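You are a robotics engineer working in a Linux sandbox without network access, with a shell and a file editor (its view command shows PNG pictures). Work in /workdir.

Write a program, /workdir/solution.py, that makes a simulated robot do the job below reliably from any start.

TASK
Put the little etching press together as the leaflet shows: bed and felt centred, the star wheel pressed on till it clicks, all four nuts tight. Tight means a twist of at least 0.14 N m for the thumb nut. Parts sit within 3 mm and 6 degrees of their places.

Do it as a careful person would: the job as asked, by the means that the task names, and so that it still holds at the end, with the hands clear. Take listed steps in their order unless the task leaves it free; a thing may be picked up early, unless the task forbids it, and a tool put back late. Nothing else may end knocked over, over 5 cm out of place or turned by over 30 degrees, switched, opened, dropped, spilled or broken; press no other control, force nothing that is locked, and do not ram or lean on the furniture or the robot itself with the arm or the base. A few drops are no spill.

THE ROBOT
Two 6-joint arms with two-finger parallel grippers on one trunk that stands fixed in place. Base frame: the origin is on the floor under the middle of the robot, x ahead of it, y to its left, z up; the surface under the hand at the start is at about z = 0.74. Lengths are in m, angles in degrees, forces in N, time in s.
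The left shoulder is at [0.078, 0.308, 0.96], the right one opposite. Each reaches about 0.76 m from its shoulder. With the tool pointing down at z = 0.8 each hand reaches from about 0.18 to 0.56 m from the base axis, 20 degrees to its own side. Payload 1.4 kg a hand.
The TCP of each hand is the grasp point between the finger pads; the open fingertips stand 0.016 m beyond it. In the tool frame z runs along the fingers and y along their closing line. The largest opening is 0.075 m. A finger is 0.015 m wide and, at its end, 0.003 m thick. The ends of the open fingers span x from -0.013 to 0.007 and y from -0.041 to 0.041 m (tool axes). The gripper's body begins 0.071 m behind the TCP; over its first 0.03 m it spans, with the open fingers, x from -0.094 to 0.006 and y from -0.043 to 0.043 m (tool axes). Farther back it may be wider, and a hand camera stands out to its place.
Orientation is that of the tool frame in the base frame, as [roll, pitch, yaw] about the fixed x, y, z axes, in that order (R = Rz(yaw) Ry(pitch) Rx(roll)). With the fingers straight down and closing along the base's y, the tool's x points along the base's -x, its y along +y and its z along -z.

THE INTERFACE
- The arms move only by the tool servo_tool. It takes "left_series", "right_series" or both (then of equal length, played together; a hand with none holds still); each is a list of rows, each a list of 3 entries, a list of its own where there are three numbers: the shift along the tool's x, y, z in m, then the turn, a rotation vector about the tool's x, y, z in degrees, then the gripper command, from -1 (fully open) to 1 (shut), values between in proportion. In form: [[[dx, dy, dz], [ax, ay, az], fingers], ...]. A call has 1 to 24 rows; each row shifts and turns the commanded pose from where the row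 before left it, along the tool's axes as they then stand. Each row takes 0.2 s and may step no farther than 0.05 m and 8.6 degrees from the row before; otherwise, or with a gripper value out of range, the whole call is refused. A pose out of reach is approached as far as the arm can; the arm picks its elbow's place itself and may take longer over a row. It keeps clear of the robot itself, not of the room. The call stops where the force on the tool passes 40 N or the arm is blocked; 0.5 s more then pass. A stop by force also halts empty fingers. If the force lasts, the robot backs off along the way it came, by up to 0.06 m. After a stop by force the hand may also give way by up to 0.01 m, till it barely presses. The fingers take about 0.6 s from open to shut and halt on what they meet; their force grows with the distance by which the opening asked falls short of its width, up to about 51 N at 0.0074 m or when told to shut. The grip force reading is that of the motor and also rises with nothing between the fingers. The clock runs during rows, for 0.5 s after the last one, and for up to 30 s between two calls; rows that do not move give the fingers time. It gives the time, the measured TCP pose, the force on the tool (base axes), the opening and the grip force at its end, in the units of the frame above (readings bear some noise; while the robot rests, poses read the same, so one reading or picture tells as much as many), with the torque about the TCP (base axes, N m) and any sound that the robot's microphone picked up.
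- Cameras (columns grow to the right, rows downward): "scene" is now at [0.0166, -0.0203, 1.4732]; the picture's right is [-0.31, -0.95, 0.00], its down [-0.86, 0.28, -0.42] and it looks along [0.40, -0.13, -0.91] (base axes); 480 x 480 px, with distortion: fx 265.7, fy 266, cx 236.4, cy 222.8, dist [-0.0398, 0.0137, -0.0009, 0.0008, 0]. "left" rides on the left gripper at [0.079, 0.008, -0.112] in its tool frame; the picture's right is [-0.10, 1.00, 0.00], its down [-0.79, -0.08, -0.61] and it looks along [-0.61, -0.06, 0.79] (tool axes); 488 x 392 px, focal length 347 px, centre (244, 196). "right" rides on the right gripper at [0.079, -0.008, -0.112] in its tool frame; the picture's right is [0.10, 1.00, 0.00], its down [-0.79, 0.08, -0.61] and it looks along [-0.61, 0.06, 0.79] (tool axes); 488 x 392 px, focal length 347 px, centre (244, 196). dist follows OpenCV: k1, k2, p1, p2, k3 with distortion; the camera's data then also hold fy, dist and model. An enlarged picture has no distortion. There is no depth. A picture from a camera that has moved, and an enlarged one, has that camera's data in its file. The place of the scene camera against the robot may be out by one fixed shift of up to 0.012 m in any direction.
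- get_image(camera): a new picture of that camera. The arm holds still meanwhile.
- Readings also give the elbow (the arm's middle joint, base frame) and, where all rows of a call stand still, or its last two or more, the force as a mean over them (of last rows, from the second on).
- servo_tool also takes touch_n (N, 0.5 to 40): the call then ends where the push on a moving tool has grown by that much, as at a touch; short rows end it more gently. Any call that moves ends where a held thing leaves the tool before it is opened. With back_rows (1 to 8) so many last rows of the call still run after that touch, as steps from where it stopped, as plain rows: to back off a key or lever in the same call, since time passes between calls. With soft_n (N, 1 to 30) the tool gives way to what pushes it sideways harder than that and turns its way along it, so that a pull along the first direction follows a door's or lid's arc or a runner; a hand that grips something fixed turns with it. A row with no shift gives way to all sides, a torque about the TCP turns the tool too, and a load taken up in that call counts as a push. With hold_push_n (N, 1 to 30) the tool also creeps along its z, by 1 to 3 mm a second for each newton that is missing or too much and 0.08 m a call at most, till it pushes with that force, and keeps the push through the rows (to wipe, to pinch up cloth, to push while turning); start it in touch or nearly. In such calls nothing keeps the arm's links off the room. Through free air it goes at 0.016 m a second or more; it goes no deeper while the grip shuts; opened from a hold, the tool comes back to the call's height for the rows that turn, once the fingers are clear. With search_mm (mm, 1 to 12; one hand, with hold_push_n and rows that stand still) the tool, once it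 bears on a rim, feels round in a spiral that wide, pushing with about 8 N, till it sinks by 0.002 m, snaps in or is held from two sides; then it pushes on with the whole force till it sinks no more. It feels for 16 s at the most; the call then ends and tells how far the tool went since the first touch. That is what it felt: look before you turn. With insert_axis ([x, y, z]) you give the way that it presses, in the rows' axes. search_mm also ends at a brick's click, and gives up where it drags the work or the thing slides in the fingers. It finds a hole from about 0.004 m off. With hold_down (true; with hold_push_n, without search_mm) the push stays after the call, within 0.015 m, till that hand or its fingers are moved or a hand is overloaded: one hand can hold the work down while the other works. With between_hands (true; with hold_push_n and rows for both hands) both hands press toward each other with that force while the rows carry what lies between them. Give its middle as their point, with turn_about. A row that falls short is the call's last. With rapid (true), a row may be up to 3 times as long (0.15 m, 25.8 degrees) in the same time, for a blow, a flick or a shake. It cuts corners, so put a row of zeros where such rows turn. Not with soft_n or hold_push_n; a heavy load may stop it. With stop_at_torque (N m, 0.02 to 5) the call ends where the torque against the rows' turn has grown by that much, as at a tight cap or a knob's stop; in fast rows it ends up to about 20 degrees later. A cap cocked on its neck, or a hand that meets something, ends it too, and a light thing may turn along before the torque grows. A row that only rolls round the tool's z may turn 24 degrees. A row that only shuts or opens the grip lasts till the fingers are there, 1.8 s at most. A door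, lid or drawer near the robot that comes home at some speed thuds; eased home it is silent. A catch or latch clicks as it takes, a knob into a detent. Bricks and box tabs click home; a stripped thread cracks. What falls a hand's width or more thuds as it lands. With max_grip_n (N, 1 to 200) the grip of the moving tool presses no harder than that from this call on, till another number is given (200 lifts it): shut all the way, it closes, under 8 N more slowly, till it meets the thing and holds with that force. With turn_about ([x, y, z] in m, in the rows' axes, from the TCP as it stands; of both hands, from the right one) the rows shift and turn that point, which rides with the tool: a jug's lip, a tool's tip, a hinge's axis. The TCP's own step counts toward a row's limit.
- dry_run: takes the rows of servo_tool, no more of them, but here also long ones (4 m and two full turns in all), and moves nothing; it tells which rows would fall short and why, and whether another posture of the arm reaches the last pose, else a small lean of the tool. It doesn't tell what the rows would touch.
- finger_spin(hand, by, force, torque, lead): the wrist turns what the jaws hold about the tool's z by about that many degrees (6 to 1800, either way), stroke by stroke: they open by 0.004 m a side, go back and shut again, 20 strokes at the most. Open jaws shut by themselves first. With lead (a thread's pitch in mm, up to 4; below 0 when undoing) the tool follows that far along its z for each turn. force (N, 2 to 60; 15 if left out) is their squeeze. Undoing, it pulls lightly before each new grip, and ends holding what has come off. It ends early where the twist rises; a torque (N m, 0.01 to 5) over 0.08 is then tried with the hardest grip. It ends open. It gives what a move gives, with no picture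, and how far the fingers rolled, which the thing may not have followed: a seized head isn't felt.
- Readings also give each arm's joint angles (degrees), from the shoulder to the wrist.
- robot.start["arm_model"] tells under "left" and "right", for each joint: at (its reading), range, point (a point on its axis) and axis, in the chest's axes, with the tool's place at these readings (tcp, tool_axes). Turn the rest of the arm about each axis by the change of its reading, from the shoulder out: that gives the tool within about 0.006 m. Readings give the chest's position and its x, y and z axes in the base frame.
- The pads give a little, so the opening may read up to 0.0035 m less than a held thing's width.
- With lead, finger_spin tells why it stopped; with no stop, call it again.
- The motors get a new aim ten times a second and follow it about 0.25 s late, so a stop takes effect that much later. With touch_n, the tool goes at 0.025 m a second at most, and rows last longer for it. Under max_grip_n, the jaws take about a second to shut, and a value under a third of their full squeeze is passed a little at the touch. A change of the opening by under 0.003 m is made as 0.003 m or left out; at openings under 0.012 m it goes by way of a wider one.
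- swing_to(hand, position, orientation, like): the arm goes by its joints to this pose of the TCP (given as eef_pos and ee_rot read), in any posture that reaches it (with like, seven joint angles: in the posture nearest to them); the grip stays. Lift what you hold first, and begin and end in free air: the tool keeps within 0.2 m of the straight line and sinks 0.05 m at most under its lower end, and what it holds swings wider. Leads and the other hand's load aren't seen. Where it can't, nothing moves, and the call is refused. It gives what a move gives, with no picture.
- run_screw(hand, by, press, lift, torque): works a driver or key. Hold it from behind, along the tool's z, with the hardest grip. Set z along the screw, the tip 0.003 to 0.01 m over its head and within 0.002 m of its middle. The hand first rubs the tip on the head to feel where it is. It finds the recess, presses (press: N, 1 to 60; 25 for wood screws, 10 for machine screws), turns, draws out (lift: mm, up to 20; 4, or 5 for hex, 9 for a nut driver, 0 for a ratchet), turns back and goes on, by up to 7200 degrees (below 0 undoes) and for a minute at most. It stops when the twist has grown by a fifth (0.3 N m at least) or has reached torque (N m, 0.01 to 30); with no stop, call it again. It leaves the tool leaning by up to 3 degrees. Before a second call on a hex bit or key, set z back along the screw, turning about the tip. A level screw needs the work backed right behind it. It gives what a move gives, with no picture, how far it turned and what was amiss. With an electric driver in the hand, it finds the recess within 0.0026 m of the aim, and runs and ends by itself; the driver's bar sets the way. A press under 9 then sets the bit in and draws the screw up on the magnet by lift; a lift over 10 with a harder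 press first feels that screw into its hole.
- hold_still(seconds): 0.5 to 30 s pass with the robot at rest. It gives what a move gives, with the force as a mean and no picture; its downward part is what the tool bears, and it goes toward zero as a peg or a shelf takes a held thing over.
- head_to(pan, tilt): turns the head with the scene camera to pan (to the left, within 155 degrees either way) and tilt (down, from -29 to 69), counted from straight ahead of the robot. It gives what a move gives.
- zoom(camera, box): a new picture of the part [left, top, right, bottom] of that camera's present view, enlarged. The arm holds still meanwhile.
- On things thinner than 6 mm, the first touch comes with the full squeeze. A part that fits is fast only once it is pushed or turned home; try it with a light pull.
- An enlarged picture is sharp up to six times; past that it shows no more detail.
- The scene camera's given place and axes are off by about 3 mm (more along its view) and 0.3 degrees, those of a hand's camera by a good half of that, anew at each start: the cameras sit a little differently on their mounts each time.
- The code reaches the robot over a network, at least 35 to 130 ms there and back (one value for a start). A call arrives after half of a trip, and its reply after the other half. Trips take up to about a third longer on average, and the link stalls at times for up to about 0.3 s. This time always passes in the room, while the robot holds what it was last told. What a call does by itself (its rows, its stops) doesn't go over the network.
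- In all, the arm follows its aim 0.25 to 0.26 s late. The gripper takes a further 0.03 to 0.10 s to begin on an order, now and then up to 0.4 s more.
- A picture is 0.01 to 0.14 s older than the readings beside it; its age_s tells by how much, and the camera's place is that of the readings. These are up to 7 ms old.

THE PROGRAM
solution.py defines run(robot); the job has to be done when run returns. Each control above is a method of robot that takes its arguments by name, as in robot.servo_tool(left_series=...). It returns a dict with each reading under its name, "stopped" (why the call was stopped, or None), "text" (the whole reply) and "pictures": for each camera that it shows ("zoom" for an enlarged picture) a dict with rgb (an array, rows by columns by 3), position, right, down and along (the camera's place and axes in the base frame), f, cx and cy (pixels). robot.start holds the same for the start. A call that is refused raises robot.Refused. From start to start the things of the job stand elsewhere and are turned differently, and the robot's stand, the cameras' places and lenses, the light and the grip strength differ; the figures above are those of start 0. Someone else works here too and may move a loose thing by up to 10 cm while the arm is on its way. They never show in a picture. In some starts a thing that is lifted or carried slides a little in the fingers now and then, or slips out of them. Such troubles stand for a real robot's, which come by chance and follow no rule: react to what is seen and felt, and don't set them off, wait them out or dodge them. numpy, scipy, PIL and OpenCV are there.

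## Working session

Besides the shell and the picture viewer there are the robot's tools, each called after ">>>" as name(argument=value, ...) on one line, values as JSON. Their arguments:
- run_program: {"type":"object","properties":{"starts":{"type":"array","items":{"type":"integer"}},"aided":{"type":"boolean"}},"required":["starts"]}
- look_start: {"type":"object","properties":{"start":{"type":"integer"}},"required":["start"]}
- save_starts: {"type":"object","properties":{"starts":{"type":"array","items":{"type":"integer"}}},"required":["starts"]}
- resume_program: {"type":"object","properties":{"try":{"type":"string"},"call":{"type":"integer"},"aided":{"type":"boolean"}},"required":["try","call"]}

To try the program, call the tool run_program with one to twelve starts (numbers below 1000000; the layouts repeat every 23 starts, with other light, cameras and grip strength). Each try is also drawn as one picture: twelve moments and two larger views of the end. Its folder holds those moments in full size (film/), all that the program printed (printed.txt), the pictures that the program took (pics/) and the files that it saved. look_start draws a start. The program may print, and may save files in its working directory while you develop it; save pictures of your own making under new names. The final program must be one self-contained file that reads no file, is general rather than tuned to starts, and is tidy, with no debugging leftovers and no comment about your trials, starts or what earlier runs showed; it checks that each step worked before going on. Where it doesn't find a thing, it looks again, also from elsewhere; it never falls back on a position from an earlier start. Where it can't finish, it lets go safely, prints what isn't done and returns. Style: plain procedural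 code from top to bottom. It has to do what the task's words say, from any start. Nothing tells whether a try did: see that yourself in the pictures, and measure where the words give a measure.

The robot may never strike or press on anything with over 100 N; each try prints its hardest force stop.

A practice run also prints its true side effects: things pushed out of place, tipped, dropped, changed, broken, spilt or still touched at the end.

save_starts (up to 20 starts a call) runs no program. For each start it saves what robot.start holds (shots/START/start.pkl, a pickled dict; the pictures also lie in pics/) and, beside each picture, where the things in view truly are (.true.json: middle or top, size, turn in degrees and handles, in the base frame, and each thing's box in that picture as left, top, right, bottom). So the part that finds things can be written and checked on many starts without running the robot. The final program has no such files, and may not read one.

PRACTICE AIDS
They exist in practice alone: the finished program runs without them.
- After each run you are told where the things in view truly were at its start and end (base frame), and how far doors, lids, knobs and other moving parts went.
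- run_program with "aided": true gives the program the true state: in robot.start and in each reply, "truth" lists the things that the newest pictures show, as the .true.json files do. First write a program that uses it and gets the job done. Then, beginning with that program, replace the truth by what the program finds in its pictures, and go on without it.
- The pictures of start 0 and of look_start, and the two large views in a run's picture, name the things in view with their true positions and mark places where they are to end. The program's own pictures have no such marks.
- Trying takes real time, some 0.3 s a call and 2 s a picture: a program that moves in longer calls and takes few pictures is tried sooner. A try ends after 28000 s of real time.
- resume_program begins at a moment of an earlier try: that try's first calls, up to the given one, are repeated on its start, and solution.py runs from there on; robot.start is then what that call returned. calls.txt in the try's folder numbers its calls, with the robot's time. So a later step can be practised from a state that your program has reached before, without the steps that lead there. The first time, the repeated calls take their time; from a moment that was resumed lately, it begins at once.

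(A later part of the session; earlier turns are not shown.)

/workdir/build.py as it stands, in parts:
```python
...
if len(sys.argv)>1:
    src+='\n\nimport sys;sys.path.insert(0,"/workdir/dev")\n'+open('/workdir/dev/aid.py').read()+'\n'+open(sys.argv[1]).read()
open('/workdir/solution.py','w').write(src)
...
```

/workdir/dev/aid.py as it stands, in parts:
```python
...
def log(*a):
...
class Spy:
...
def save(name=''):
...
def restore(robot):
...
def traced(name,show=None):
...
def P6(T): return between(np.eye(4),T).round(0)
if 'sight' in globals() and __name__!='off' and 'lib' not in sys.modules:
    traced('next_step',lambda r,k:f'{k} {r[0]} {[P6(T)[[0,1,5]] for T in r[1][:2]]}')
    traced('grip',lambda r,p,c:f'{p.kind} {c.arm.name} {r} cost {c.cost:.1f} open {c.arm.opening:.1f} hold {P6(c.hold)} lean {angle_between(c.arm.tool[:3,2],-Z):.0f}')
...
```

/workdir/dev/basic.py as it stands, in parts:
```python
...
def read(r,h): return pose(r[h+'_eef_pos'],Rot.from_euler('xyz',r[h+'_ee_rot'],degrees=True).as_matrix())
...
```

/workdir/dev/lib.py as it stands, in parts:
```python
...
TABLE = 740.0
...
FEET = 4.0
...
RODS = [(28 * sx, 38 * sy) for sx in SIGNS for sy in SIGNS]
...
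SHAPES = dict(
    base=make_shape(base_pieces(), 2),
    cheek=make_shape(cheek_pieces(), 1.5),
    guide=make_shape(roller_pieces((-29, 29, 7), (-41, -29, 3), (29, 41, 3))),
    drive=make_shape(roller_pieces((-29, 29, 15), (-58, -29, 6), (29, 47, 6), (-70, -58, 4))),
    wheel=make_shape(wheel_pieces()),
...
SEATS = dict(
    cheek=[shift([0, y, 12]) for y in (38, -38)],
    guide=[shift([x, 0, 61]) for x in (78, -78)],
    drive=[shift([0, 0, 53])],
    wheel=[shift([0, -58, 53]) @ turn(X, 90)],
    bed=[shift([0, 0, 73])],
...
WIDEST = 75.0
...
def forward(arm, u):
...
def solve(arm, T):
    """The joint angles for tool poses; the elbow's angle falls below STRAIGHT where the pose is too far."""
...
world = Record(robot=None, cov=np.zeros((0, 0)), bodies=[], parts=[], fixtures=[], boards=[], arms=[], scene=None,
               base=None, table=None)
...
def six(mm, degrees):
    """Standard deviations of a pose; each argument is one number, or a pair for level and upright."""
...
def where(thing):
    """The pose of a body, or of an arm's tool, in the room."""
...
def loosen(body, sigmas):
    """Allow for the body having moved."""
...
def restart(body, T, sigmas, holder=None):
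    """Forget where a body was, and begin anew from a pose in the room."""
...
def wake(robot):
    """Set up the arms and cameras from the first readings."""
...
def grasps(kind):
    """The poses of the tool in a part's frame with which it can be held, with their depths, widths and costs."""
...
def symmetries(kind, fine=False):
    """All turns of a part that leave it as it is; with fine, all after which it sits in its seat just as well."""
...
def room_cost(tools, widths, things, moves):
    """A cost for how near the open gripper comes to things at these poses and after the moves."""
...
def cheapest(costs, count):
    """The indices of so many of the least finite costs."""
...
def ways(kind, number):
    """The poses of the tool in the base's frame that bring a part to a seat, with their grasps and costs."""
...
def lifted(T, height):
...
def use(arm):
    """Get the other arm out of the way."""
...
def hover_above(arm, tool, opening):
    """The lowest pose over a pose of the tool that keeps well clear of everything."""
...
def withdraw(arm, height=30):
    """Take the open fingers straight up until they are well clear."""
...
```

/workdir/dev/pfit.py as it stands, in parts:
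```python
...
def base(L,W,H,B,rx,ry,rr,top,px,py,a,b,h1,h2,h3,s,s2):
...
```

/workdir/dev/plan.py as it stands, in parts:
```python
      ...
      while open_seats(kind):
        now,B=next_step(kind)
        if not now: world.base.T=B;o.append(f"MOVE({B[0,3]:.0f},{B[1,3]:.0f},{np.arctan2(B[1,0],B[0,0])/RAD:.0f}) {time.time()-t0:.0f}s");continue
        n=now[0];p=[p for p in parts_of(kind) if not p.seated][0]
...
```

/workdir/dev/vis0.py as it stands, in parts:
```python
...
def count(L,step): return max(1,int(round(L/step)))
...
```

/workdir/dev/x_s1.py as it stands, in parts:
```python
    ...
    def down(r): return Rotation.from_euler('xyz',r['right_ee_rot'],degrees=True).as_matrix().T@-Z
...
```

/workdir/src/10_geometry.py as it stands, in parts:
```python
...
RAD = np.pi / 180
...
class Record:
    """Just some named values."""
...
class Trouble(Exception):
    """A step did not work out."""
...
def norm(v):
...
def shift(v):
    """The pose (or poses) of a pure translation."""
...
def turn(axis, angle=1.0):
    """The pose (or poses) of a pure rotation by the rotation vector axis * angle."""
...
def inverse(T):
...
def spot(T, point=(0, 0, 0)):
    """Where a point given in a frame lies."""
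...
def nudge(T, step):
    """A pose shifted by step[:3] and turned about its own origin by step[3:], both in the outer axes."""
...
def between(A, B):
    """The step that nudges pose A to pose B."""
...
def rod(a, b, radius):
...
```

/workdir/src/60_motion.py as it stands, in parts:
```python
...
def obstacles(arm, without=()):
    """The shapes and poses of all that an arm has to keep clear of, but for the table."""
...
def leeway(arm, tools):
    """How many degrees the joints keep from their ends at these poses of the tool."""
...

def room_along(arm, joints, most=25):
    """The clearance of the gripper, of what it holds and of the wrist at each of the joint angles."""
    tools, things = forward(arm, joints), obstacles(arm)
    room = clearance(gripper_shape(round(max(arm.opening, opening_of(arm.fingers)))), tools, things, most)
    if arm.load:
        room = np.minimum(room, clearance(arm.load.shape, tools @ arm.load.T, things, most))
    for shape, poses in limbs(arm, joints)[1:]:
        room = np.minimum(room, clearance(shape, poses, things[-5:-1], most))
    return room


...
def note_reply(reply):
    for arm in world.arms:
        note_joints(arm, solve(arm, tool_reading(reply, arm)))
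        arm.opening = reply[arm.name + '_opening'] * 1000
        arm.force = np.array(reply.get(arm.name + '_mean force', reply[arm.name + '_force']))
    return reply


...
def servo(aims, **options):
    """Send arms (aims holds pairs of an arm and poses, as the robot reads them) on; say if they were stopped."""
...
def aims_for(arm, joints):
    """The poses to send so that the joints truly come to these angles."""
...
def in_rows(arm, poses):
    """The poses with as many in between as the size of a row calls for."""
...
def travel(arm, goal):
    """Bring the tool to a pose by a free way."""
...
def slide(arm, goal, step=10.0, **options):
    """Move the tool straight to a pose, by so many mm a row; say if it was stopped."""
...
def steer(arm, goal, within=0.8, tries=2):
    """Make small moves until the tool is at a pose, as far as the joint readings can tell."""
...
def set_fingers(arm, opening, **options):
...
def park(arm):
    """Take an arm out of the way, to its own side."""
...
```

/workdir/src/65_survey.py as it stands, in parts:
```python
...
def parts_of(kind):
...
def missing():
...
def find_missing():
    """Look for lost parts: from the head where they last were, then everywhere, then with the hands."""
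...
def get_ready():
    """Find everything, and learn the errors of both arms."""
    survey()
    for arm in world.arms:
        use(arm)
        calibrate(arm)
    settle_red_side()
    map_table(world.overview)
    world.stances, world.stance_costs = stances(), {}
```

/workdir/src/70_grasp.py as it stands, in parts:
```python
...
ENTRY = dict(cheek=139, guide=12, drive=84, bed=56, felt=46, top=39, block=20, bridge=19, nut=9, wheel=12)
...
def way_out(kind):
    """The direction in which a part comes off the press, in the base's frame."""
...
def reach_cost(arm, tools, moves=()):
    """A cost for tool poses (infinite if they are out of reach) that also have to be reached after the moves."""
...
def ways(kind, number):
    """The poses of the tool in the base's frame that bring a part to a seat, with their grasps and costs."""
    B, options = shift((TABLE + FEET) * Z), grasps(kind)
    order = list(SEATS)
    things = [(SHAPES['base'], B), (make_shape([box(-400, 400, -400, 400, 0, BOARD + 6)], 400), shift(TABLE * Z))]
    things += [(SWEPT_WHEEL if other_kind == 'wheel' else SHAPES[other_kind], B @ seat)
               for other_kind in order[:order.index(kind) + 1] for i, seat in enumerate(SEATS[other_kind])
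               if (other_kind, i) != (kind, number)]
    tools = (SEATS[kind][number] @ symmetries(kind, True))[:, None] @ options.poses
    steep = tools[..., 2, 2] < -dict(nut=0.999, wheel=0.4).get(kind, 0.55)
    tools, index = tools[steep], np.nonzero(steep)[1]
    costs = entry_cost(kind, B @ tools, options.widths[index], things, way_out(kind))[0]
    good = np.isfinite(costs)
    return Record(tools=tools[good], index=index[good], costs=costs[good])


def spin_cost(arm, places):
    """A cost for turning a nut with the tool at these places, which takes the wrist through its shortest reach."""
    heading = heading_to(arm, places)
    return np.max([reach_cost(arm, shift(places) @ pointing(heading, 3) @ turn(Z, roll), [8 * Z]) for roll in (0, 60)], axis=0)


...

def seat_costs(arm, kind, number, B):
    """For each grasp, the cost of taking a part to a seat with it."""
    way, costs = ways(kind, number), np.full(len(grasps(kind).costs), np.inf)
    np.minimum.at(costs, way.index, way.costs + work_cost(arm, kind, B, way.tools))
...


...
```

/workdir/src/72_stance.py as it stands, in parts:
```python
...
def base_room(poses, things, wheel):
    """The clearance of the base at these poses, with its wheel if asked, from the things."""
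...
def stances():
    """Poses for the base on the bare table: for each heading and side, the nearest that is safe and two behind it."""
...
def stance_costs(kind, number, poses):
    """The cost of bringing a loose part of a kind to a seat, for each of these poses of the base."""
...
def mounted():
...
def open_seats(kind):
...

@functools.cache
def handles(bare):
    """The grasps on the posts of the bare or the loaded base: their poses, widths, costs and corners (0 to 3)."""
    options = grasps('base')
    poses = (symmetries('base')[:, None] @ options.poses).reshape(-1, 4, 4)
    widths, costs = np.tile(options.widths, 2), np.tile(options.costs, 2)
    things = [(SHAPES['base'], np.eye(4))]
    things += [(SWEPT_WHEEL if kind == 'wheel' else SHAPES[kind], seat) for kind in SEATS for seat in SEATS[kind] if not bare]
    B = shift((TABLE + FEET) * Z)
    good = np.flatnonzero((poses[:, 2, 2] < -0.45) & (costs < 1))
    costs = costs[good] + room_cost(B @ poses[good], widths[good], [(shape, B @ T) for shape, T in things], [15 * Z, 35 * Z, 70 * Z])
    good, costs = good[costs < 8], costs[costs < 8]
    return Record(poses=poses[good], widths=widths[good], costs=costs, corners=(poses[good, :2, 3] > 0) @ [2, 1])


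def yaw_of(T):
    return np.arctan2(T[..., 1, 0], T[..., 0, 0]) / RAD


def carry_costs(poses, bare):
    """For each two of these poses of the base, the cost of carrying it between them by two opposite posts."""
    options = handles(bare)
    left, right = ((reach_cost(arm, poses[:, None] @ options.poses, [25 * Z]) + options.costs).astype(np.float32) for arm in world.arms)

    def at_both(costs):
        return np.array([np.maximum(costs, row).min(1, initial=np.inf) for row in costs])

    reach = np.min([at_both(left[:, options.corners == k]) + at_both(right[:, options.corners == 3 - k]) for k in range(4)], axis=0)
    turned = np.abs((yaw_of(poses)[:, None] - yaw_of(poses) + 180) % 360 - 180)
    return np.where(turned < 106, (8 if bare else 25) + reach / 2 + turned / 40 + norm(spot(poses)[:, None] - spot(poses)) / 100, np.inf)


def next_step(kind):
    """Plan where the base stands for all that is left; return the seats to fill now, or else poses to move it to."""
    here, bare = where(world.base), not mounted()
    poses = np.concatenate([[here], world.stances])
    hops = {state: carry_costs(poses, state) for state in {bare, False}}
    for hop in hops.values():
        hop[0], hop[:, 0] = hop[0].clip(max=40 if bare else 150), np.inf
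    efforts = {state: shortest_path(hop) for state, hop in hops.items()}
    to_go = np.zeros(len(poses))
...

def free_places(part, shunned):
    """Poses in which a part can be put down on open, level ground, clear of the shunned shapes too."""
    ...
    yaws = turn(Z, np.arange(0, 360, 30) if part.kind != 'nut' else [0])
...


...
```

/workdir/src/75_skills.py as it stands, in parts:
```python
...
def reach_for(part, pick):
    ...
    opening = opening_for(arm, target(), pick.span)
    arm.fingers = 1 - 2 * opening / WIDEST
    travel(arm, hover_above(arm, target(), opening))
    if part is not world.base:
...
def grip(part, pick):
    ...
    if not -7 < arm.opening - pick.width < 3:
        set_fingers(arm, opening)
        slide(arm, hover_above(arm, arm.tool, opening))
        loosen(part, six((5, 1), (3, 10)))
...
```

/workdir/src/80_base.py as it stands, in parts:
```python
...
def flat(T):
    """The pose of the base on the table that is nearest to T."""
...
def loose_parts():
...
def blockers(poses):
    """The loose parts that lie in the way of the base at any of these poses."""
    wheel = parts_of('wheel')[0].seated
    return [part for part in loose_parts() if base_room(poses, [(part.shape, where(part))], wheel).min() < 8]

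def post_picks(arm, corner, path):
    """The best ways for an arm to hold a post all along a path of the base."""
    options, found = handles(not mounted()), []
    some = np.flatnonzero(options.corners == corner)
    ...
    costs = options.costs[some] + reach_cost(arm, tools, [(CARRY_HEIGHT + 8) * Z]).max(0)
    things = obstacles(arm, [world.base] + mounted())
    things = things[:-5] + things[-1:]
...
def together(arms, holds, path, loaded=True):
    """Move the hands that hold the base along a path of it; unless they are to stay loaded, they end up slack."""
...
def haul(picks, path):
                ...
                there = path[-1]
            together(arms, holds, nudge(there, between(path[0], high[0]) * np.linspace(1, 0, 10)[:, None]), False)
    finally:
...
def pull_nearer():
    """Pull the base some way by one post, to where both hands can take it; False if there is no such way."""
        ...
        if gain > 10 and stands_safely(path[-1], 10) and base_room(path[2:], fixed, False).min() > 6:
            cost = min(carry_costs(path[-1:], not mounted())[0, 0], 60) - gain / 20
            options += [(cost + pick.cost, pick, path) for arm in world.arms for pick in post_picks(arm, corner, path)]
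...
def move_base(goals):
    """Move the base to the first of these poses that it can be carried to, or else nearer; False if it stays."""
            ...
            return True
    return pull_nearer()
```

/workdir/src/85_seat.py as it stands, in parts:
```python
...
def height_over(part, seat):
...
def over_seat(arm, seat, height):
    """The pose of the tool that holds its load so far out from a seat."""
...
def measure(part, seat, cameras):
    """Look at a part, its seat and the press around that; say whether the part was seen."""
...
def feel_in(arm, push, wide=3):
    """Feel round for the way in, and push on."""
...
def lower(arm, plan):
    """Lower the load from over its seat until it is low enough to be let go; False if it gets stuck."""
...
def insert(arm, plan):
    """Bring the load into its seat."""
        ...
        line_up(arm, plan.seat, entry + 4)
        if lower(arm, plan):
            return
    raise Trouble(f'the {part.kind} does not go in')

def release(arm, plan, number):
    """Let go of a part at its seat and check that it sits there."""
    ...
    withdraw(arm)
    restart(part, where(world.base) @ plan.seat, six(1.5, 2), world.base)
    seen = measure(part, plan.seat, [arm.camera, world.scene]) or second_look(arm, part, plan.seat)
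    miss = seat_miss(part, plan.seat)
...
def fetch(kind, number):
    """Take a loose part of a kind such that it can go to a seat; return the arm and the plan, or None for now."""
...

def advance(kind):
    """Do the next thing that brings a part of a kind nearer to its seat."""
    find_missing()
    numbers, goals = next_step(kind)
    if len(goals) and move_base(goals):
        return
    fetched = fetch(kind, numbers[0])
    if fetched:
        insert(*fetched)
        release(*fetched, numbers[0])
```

```bash
cd /workdir && python3 - <<'E'
def sub(f,a,b,n=1):
    s=open(f).read();assert s.count(a)>=1,(f,a);open(f,'w').write(s.replace(a,b) if n==0 else s.replace(a,b,n))
f='src/70_grasp.py'
sub(f,"dict(nut=0.999, wheel=0.4)","dict(nut=0.76, wheel=0.4)")
s=open(f).read()
a=s.index('def spin_cost');b=s.index('def seat_costs')
s=s[:a]+'''def about_rod(tools, angle):
    """Poses of the tool at a nut, in the base's frame, turned clockwise about the nut's rod."""
    rods = shift(np.sign(spot(tools)) * [*RODS[0], 0])
    return rods @ turn(Z, -np.asarray(angle)) @ inverse(rods) @ tools


def work_cost(arm, kind, B, tools, stroke=60):
    """A cost for reaching these poses of the tool at a seat, with the base at B; a nut is also turned from there."""
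    out = (B[..., :3, :3] @ way_out(kind)) * (ENTRY[kind] + 12)
    if kind != 'nut':
        return reach_cost(arm, B @ tools, [out])
    return sum(reach_cost(arm, B @ about_rod(tools, stroke * share), [out]) for share in (0, 0.5, 1))


'''+s[b:]
open(f,'w').write(s)
f='src/75_skills.py'
sub(f,"    arm.fingers = 1 - 2 * opening / WIDEST\n","    set_fingers(arm, opening)\n")
f='src/72_stance.py'
sub(f,"(8 if bare else 25)","(14 if bare else 25)")
f='dev/plan.py'
sub(f,"""        now,B=next_step(kind)
        if not now: world.base.T=B;""","""        now,B=next_step(kind)
        if len(B): B=world.base.T=B[0];""")
E
(python3 dev/plan.py 0:-4 0:60 1:100 7:30 13:140 > /tmp/p1.txt 2>&1 &  python3 dev/plan.py 10:20 2:80 16:0 4:120 3:45 > /tmp/p2.txt 2>&1; wait); cat /tmp/p1.txt /tmp/p2.txt
```

```text
cheek 688 [426, 426] 0.0 1; guide 288 [1306, 1306] 0.0 21; drive 416 [44] 13.6 11; wheel 144 [514] 0.0 1; bed 1250 [396] 0.0 4; felt 952 [348] 2.3 5; top 288 [302] 0.2 9; block 3744 [1102, 1102] 0.0 9; bridge 1728 [226, 226] 0.2 2; nut 576 [384, 384, 384, 384] 3.0 2; 
0 (0, 0) 192 | MOVE(356,-90,0) 4s | cheek l3 | cheek l1 | guide l5 | guide r9 | drive r17 d38 | wheel r6 | bed r3 | felt r10 | top r3 d3 | block l3 d3 | block l2 | bridge l9 | bridge l8 | nut r18 d9 | nut r6 d9 | nut r14 d9 | nut r5 d9 9s
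0 (0, 0) 192 | MOVE(356,-90,0) 1s | cheek l3 | cheek l1 | guide l5 | guide r9 | drive r17 d38 | wheel r6 | bed r3 | felt r10 | top r3 d3 | block l3 d3 | block l2 | bridge l9 | bridge l8 | nut r18 d9 | nut r6 d9 | nut r14 d9 | nut r5 d9 7s
1 (0, 50) 192 | MOVE(356,-40,0) 1s | cheek l1 | cheek l1 | guide l5 | guide l13 | drive r17 d38 | wheel r5 | bed r4 | felt r10 | top r3 d3 | block l2 d3 | block l1 | bridge l8 | bridge l8 | nut VIA(534) l7 | nut r14 d9 | nut l9 d9 | nut l5 d9 9s
7 (50, 50) 192 | MOVE(404,-80,0) 2s | cheek l3 | cheek l1 | guide r12 | guide l5 | drive r17 d38 | wheel r7 | bed r15 | felt r11 | top r3 d3 | block l5 | block l2 d3 | bridge l11 | bridge l8 | nut VIA(542) r15 | nut r15 d9 | nut VIA(546) l11 | nut r6 d9 11s
13 (50, 100) 192 | MOVE(410,-70,-150) 1s | MOVE(350,-30,-90) 2s | cheek l1 | cheek l1 | guide l14 | guide l5 | drive r17 d38 | wheel r4 NOSEAT | bed r11 | felt r10 | top r3 d3 | block l1 | block l2 | bridge l8 | bridge l8 | nut VIA(560) l7 | nut l10 d9 | nut l8 d9 | nut l5 d9 9s
cheek 688 [426, 426] 0.0 1; guide 288 [1306, 1306] 0.0 21; drive 416 [44] 13.6 11; wheel 144 [514] 0.0 1; bed 1250 [396] 0.0 4; felt 952 [348] 2.3 5; top 288 [302] 0.2 10; block 3744 [1102, 1102] 0.0 9; bridge 1728 [226, 226] 0.2 1; nut 576 [384, 384, 384, 384] 3.0 1; 
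10 (100, 100) 192 | MOVE(452,-50,0) 4s | cheek l7 | cheek l3 | guide r22 d3 | guide l5 | drive r17 d38 | wheel r10 NOSEAT | bed VIA(78) NONE | felt r24 | top r3 d3 | block l5 | block l2 d3 | bridge l13 | bridge l10 | nut VIA(560) l16 | MOVE(452,-110,180) 14s | nut VIA(560) l10 | nut VIA(560) l10 | nut r21 d9 18s
2 (100, 150) 192 | MOVE(452,20,0) 2s | cheek l3 | cheek l3 | guide VIA(316) l7 | guide l5 | drive r17 d38 | wheel r6 NOSEAT | bed VIA(82) NONE | felt r21 | top r4 d3 | block l3 d3 | block l2 | bridge l10 | bridge l10 | nut VIA(546) l9 | nut l8 d9 | MOVE(404,20,-90) 15s | nut l7 d9 | nut l5 d9 15s
16 (150, 150) 192 | MOVE(452,0,-90) 2s | cheek l14 | cheek l4 | guide l15 | guide l8 | drive r17 d38 | wheel VIA(108) r41 | bed VIA(18) NONE | felt VIA(80) r63 | top r4 d3 | block l4 d3 | block l2 | bridge l15 | bridge l17 | nut VIA(494) l12 | nut l10 d9 | MOVE(452,0,90) 11s | nut VIA(485) l13 | nut l10 d9 14s
4 (100, 200) 192 | MOVE(452,70,180) 1s | MOVE(404,70,-90) 2s | cheek l3 | cheek l3 | guide l9 | guide l5 | drive r17 d38 | wheel r4 NOSEAT | bed VIA(74) NONE | felt r17 | top r4 d3 | block l1 | block l2 | bridge l10 | bridge l8 | nut l5 d9 | nut l5 d9 | MOVE(434,70,90) 8s | nut l6 d9 | nut l5 d9 8s
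3 (100, 250) 192 | MOVE(464,120,15) 1s | MOVE(404,120,-90) 2s | cheek l3 | cheek l3 | guide l6 | guide l5 | drive r17 d38 | wheel r4 NOSEAT | bed VIA(80) NONE | felt r16 | top r4 d3 | block l1 | block l1 | bridge l8 | bridge l9 | nut l7 d9 | nut l5 d9 | nut l5 d9 | nut l5 d9 8s
```

```bash
cd /workdir && python3 - <<'E'
def sub(f,a,b,n=1):
    s=open(f).read();assert s.count(a)>=1,(f,a);open(f,'w').write(s.replace(a,b) if n==0 else s.replace(a,b,n))
def cut(f,a,b,new):
    s=open(f).read();i=s.index(a);j=s.index(b,i) if b else len(s);open(f,'w').write(s[:i]+new+s[j:])
f='src/72_stance.py'
cut(f,'@functools.cache\ndef handles','def free_places','''@functools.cache
def handles():
    """The grasps on the posts of the bare base: their poses, widths, costs and corners (0 to 3)."""
    options, B = grasps('base'), shift((TABLE + FEET) * Z)
    poses = (symmetries('base')[:, None] @ options.poses).reshape(-1, 4, 4)
    poses, widths = poses[poses[:, 2, 2] < -0.45], np.tile(options.widths, 2)[poses[:, 2, 2] < -0.45]
    costs = np.tile(options.costs, 2)[(symmetries('base')[:, None] @ options.poses).reshape(-1, 4, 4)[:, 2, 2] < -0.45]
    costs = np.where(costs < 1, costs + room_cost(B @ poses, widths, [(SHAPES['base'], B)], [15 * Z, 35 * Z, 70 * Z]), np.inf)
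    good = costs < 8
    return Record(poses=poses[good], widths=widths[good], costs=costs[good], corners=(poses[good, :2, 3] > 0) @ [2, 1])


def yaw_of(T):
    return np.arctan2(T[..., 1, 0], T[..., 0, 0]) / RAD


def carry_costs(poses):
    """For each two of these poses of the base, the cost of carrying it between them by two opposite posts."""
    options = handles()
    left, right = (reach_cost(arm, poses[:, None] @ options.poses, [25 * Z]) + options.costs for arm in world.arms)

    def at_both(costs):
        return np.array([np.maximum(costs, row).min(1, initial=np.inf) for row in costs])

    reach = np.min([at_both(left[:, options.corners == k]) + at_both(right[:, options.corners == 3 - k]) for k in range(4)], axis=0)
    turned = np.abs((yaw_of(poses)[:, None] - yaw_of(poses) + 180) % 360 - 180)
    return np.where(turned < 106, 14 + reach / 2 + turned / 40 + norm(spot(poses)[:, None] - spot(poses)) / 100, np.inf)


def job_costs(poses):
    """The cost of the whole job for each of these poses of the base."""
    return sum(stance_costs(kind, number, poses) for kind in SEATS for number in range(len(SEATS[kind])))


def better_stances(places, costs):
    """Poses to carry the base to next, on its way to the best of the places; none if it may as well stay."""
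    here = flat(where(world.base))[None]
    poses, costs = np.concatenate([here, places]), np.r_[job_costs(here), costs]
    hops = carry_costs(poses)
    hops[0], hops[:, 0] = hops[0].clip(max=45), np.inf
    to_go = (shortest_path(hops) + costs).min(1)
    better = cheapest(hops[0] + to_go, 12)
    return poses[better[to_go[better] < to_go[0]]] if to_go[0] < costs[0] else []


''')
sub(f,'''    poses = (symmetries('base')[:, None] @ options.poses).reshape(-1, 4, 4)
    poses, widths = poses[poses[:, 2, 2] < -0.45], np.tile(options.widths, 2)[poses[:, 2, 2] < -0.45]
    costs = np.tile(options.costs, 2)[(symmetries('base')[:, None] @ options.poses).reshape(-1, 4, 4)[:, 2, 2] < -0.45]
    costs = np.where(costs < 1, costs + room_cost(B @ poses, widths, [(SHAPES['base'], B)], [15 * Z, 35 * Z, 70 * Z]), np.inf)
''','''    steep = np.flatnonzero((options.poses[:, 2, 2] < -0.45) & (options.costs < 1))
    poses = (symmetries('base')[:, None] @ options.poses[steep]).reshape(-1, 4, 4)
    widths, costs = np.tile(options.widths[steep], 2), np.tile(options.costs[steep], 2)
    costs = costs + room_cost(B @ poses, widths, [(SHAPES['base'], B)], [15 * Z, 35 * Z, 70 * Z])
''')
f='src/80_base.py'
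sub(f,"handles(not mounted())","handles()")
sub(f,"obstacles(arm, [world.base] + mounted())","obstacles(arm, [world.base])")
sub(f,"carry_costs(path[-1:], not mounted())","carry_costs(path[-1:])")
sub(f,'''    wheel = parts_of('wheel')[0].seated
    return [part for part in loose_parts() if base_room(poses, [(part.shape, where(part))], wheel).min() < 8]''',
'''    return [part for part in loose_parts() if base_room(poses, [(part.shape, where(part))], False).min() < 8]''')
sub(f,'''    return pull_nearer()
''','''    return pull_nearer()


def place_base():
    """Bring the base to where the arms can best work on it."""
    places = stances()
    costs = job_costs(places)
    for _ in range(10):
        find_missing()
        goals = better_stances(places, costs)
        if not len(goals) or not move_base(goals):
            return
''')
sub(f,'''            together(arms, holds, nudge(there, between(path[0], high[0]) * np.linspace(1, 0, 10)[:, None]), False)''',
'''            together(arms, holds, nudge(there, between(path[0], high[0]) * np.linspace(1, 0.15, 12)[:, None]), False)''')
f='src/65_survey.py'
sub(f,"    world.stances, world.stance_costs = stances(), {}\n","")
f='src/85_seat.py'
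cut(f,'def advance',None,'''def advance(kind):
    """Do the next thing that brings a part of a kind nearer to its seat."""
    find_missing()
    number = open_seats(kind)[0]
    fetched = fetch(kind, number)
    if fetched:
        insert(*fetched)
        release(*fetched, number)
        if kind == 'nut':
            screw(mounted()[-1] if False else [p for p in parts_of('nut') if p.number == number][0], 0.5)
''')
sub(f,'''        if lower(arm, plan):
            return
''','''        if (press_home if part.kind == 'wheel' else lower)(arm, plan):
            return start_thread(arm) if part.kind == 'nut' else None
''')
sub(f,'''    restart(part, where(world.base) @ plan.seat, six(1.5, 2), world.base)
''','''    if part.kind == 'nut':
        plan.seat = shift(height_over(part, plan.seat) * Z) @ plan.seat
    restart(part, where(world.base) @ plan.seat, six(1.5, 2), world.base)
''')
f='src/60_motion.py'
sub(f,"        arm.force = np.array(reply.get(arm.name + '_mean force', reply[arm.name + '_force']))\n",
"        arm.force = np.array(reply.get(arm.name + '_mean force', reply[arm.name + '_force']))\n        arm.torque = np.array(reply[arm.name + '_torque'])\n")
E
cat > src/87_fasten.py <<'E'


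# ---------------------------------------------------------------- the wheel and the nuts

NUT_WIDTH = 23.2


def press_home(arm, plan):
    """Push the wheel onto its shaft; say whether it clicked."""
    slide(arm, over_seat(arm, plan.seat, -3), 3, touch_n=4)
    for push in (10, 18, 25, 30):
        feel_in(arm, push)
        clicked = 'click' in world.reply['text']
        loosen(arm.load, six(1, 2))
        measure(arm.load, plan.seat, [arm.camera, world.scene])
        if clicked:
            return True
    return False


def follow(arm, tools, lead=np.zeros(6), **options):
    """Let the fingers obey, then take the tool through poses, with a lead for the arm's lag."""
    poses = in_rows(arm, nudge(aims_for(arm, solve(arm, tools)), lead))
    return servo([(arm, [arm.aim] + poses + poses[-1:])], **options)


def start_thread(arm):
    """Turn the nut in the hand onto its rod, as far as the wrist goes."""
    B = where(world.base)
    tools = lifted(B, -1.5) @ about_rod(inverse(B) @ arm.tool, np.arange(1, 25) * 7.5)
    free = (leeway(arm, tools) > 2) & (room_along(arm, solve(arm, tools), 3, False) > 1)
    follow(arm, tools[:max(np.r_[free, False].argmin(), 4)], between(forward(arm, arm.read), arm.aim))


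def stroke_for(nut):
    """The arm and the poses of its tool, in the base's frame, for the best stroke on a nut that is right down."""
    way, B, found = ways('nut', nut.number), where(world.base), []
    for arm, angle in itertools.product(world.arms, (60, 90, 120)):
        costs = work_cost(arm, 'nut', B, way.tools, angle) + grasps('nut').costs[way.index] + 400 / angle
        for i in cheapest(costs, 25):
            tools = about_rod(way.tools[i], np.arange(0, angle + 1, 7.5))
            room = room_cost(B @ tools[::2], np.full(len(tools[::2]), NUT_WIDTH + 2), obstacles(arm, [nut]), [12 * Z]).max()
            found.append((costs[i] + room, arm, tools))
    cost, arm, tools = min(found, key=lambda stroke: stroke[0], default=(np.inf, None, None))
    if cost == np.inf:
        raise Trouble('no way to turn a nut')
    return arm, tools


def screw(nut, down_to):
    """Turn a nut stroke by stroke until it is down to a height over its seat, or tight."""
    arm, stroke = stroke_for(nut)
    seat, opening, lead = SEATS['nut'][nut.number], NUT_WIDTH + 9, np.zeros(6)

    def tools():
        return lifted(where(world.base), height_over(nut, seat)) @ stroke

    use(arm)
    set_fingers(arm, opening)
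    travel(arm, hover_above(arm, tools()[0], opening))
    measure(nut, seat, [arm.camera])
    steer(arm, lifted(tools()[0], 15), 1.2)
    slide(arm, tools()[0], 4, touch_n=6)
    for count in range(60):
        steer(arm, tools()[0], 1.5, 1)
        lead = between(forward(arm, arm.read), arm.aim)
        arm.fingers = 1.0
        stopped = follow(arm, tools(), lead, max_grip_n=15, stop_at_torque=0.3)
        log('stroke', count, stopped and 'STOP', arm.torque, arm.force, f'open {arm.opening:.1f}', between(arm.tool, tools()[-1]).round(1), f'h {height_over(nut, seat):.2f}')
        arm.fingers = 1 - 2 * opening / WIDEST
        done = norm(between(tools()[0], arm.tool)[3:])
        follow(arm, tools()[:int(done / 7.5) + 1][::-1], lead)
        loosen(nut, six((0.1, 0.6), (0.3, 10)))
        measure(nut, seat, [arm.camera])
        if stopped or height_over(nut, seat) < down_to:
            break
    withdraw(arm)
E
python3 - <<'E'
def sub(f,a,b,n=1):
    s=open(f).read();assert s.count(a)>=1,(f,a);open(f,'w').write(s.replace(a,b) if n==0 else s.replace(a,b,n))
f='/workdir/src/60_motion.py'
sub(f,"def room_along(arm, joints, most=25):","def room_along(arm, joints, most=25, with_load=True):")
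sub(f,"    if arm.load:\n        room = np.minimum","    if arm.load and with_load:\n        room = np.minimum")
sub('/workdir/dev/aid.py',"""traced('next_step',lambda r,k:f'{k} {r[0]} {[P6(T)[[0,1,5]] for T in r[1][:2]]}')""","""traced('better_stances',lambda r,*k:f'{[P6(T)[[0,1,5]] for T in r[:2]]}')""")
E
cat > dev/x_go.py <<'E'
import traceback
def run(robot):
    if not restore(robot):
        wake(Spy(robot));get_ready();log(world.red,[spot(b.T) for b in world.boards],[p.kind for p in missing()]);save()
    if not mounted(): place_base();save('base')
    for kind in SEATS:
        if kind==open('/workdir/dev/stop.txt').read().strip(): break
        for _ in range(8):
            if not open_seats(kind): break
            advance(kind);save(kind)
    else:
        for _ in range(2):
            for nut in parts_of('nut'): screw(nut,-9)
    for arm in world.arms: park(arm)
E
echo none > dev/stop.txt; python3 build.py dev/x_go.py
```

```text
2511 lines
```

>>> run_program(starts=[0])

```text
start 0: the program crashed; ended at 1124 s after 487 calls; force stops 0; side effects: ep wheel is still touched; picture: runs/029_start0/film.png
truly, at the start (base frame, m): press base middle [0.382, -0.159, 0.817], turned -4.0 degrees; side cheek middle [0.555, 0.17, 0.805], turned -90.0 degrees; pressure block middle [0.381, 0.218, 0.763], turned 144.0 degrees; bridge bar middle [0.475, 0.17, 0.762], turned -90.0 degrees; guide roller middle [0.4, 0.08, 0.756], turned -90.0 degrees; side cheek middle [0.555, 0.06, 0.805], turned -90.0 degrees; pressure block middle [0.295, 0.095, 0.763], turned -94.0 degrees; bridge bar middle [0.475, 0.06, 0.762], turned -90.0 degrees; guide roller middle [0.4, 0.028, 0.756], turned -90.0 degrees; long drive roller middle [0.38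, -0.327, 0.764], turned -93.0 degrees; black top roller middle [0.389, -0.389, 0.764], turned -93.0 degrees; press bed middle [0.56, -0.415, 0.762], turned -93.0 degrees; press felt middle [0.476, -0.441, 0.759], turned -93.0 degrees; star wheel middle [0.321, -0.507, 0.765], turned 99.0 degrees; thumb nut middle [0.297, 0.223, 0.756], turned 25.0 degrees; thumb nut middle [0.295, 0.171, 0.756], turned -135.0 degrees
truly, at the end (base frame, m): press base middle [0.348, -0.076, 0.817], turned 0.0 degrees; side cheek middle [0.349, -0.037, 0.812], turned 180.0 degrees; pressure block middle [0.381, 0.218, 0.763], turned 144.0 degrees; bridge bar middle [0.475, 0.17, 0.762], turned -90.0 degrees; guide roller middle [0.27, -0.075, 0.806], turned 180.0 degrees; side cheek middle [0.348, -0.115, 0.812], turned 180.0 degrees; pressure block middle [0.295, 0.095, 0.763], turned -94.0 degrees; bridge bar middle [0.475, 0.06, 0.762], turned -90.0 degrees; guide roller middle [0.425, -0.076, 0.806], turned 0.0 degrees; long drive roller middle [0.348, -0.086, 0.798], turned -1.0 degrees; black top roller middle [0.389, -0.389, 0.764], turned -93.0 degrees; press bed middle [0.56, -0.415, 0.762], turned -93.0 degrees; star wheel middle [0.346, -0.161, 0.786], turned -1.0 degrees; thumb nut middle [0.297, 0.223, 0.756], turned 25.0 degrees; thumb nut middle [0.295, 0.171, 0.756], turned -135.0 degrees; thumb nut middle [0.477, 0.244, 0.749], turned -13.0 degrees
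] 
[483 t1105]    see right cheek False 0.00 n0  
[483 t1105]    see right cheek True 0.80 n154 s1.7 [ 0.  -0.  -0.   0.1  0.2  0. ] 
[483 t1105]    see right drive True 0.69 n99 s2.9 [ 2.4  1.5  3.8  7.9 12.7 -1.6] 
[483 t1105]    see right wheel True 0.76 n351 s0.8 [-0.  -0.1  1.1  1.4 -0.1  0.1] 
[484 t1105]    see scene base True 0.75 n482 s2.3 [-0.3 -0.8  1.1 -0.2 -0.1 -0.1] 
[484 t1105]    see scene cheek True 0.84 n114 s1.9 [ 1.4 -0.7 -2.  -0.   0.1  0.1] 
[484 t1105]    see scene cheek True 0.81 n344 s2.8 [ 1.6 -0.8 -0.7 -0.1  0.1 -0. ] 
[484 t1105]    see scene drive True 0.83 n124 s1.9 [-0.9 -3.  -3.3 -2.7 -1.1  5.5] 
[484 t1105]    see scene wheel True 0.74 n240 s1.4 [ 0.6 -0.3 -2.   0.   0.3 -0.2] 
[484 t1105] measure True wheel miss [ 0.3 10.9  9.2  1.1  0.   0.7] in hand [  14.    1.   24.  -51. -123.   23.] 
[485 t1123]   TEXT servo_tool the right tool went since the first touch: [-0.0012, 0.0002, -0.003]
[485 t1123] feel_in None F [-0.25 -9.05  0.47] miss [ 0.2 11.  11.6  1.   0.   0.9] 
[486 t1123]    see right base True 0.74 n482 s1.7 [ 0.3 -0.4  0.6 -0.1 -0.1 -0.1] 
[486 t1123]    see right cheek False 0.00 n0  
[486 t1123]    see right cheek True 0.77 n154 s1.4 [-0.1  0.2 -0.1  0.1  0.1 -0.1] 
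[486 t1123]    see right drive True 0.66 n85 s3.2 [ 2.4  3.1  1.   0.3 16.2 -3.1] 
[486 t1123]    see right wheel True 0.76 n346 s0.5 [-0.  -0.1  0.8  0.9 -0.1  0.1] 
[487 t1123]    see scene base True 0.75 n474 s1.5 [-0.3 -0.2  0.5 -0.2 -0.  -0. ] 
[487 t1123]    see scene cheek True 0.83 n127 s1.4 [ 0.8 -0.4 -1.1 -0.   0.   0.1] 
[487 t1123]    see scene cheek True 0.81 n344 s2.3 [ 1.4 -0.6 -1.2 -0.1  0.  -0. ] 
[487 t1123]    see scene drive True 0.82 n124 s2.3 [-2.  -4.4 -0.5 -0.6 -1.1  6.2] 
[487 t1123]    see scene wheel True 0.74 n239 s1.3 [ 1.  -0.3 -3.   0.1  0.3 -0. ] 
[487 t1123] measure True wheel miss [ 1.  10.8 11.9  0.1  0.   0.8] in hand [  14.    1.   24.  -51. -123.   23.] 
Traceback (most recent call last):
  File "solution.py", line 2506, in run
    advance(kind);save(kind)
    ~~~~~~~^^^^^^
  File "solution.py", line 2320, in advance
    insert(*fetched)
    ~~~~~~^^^^^^^^^^
  File "solution.py", line 2279, in insert
    raise Trouble(f'the {part.kind} does not go in')
<run_path>.Trouble: the wheel does not go in
```

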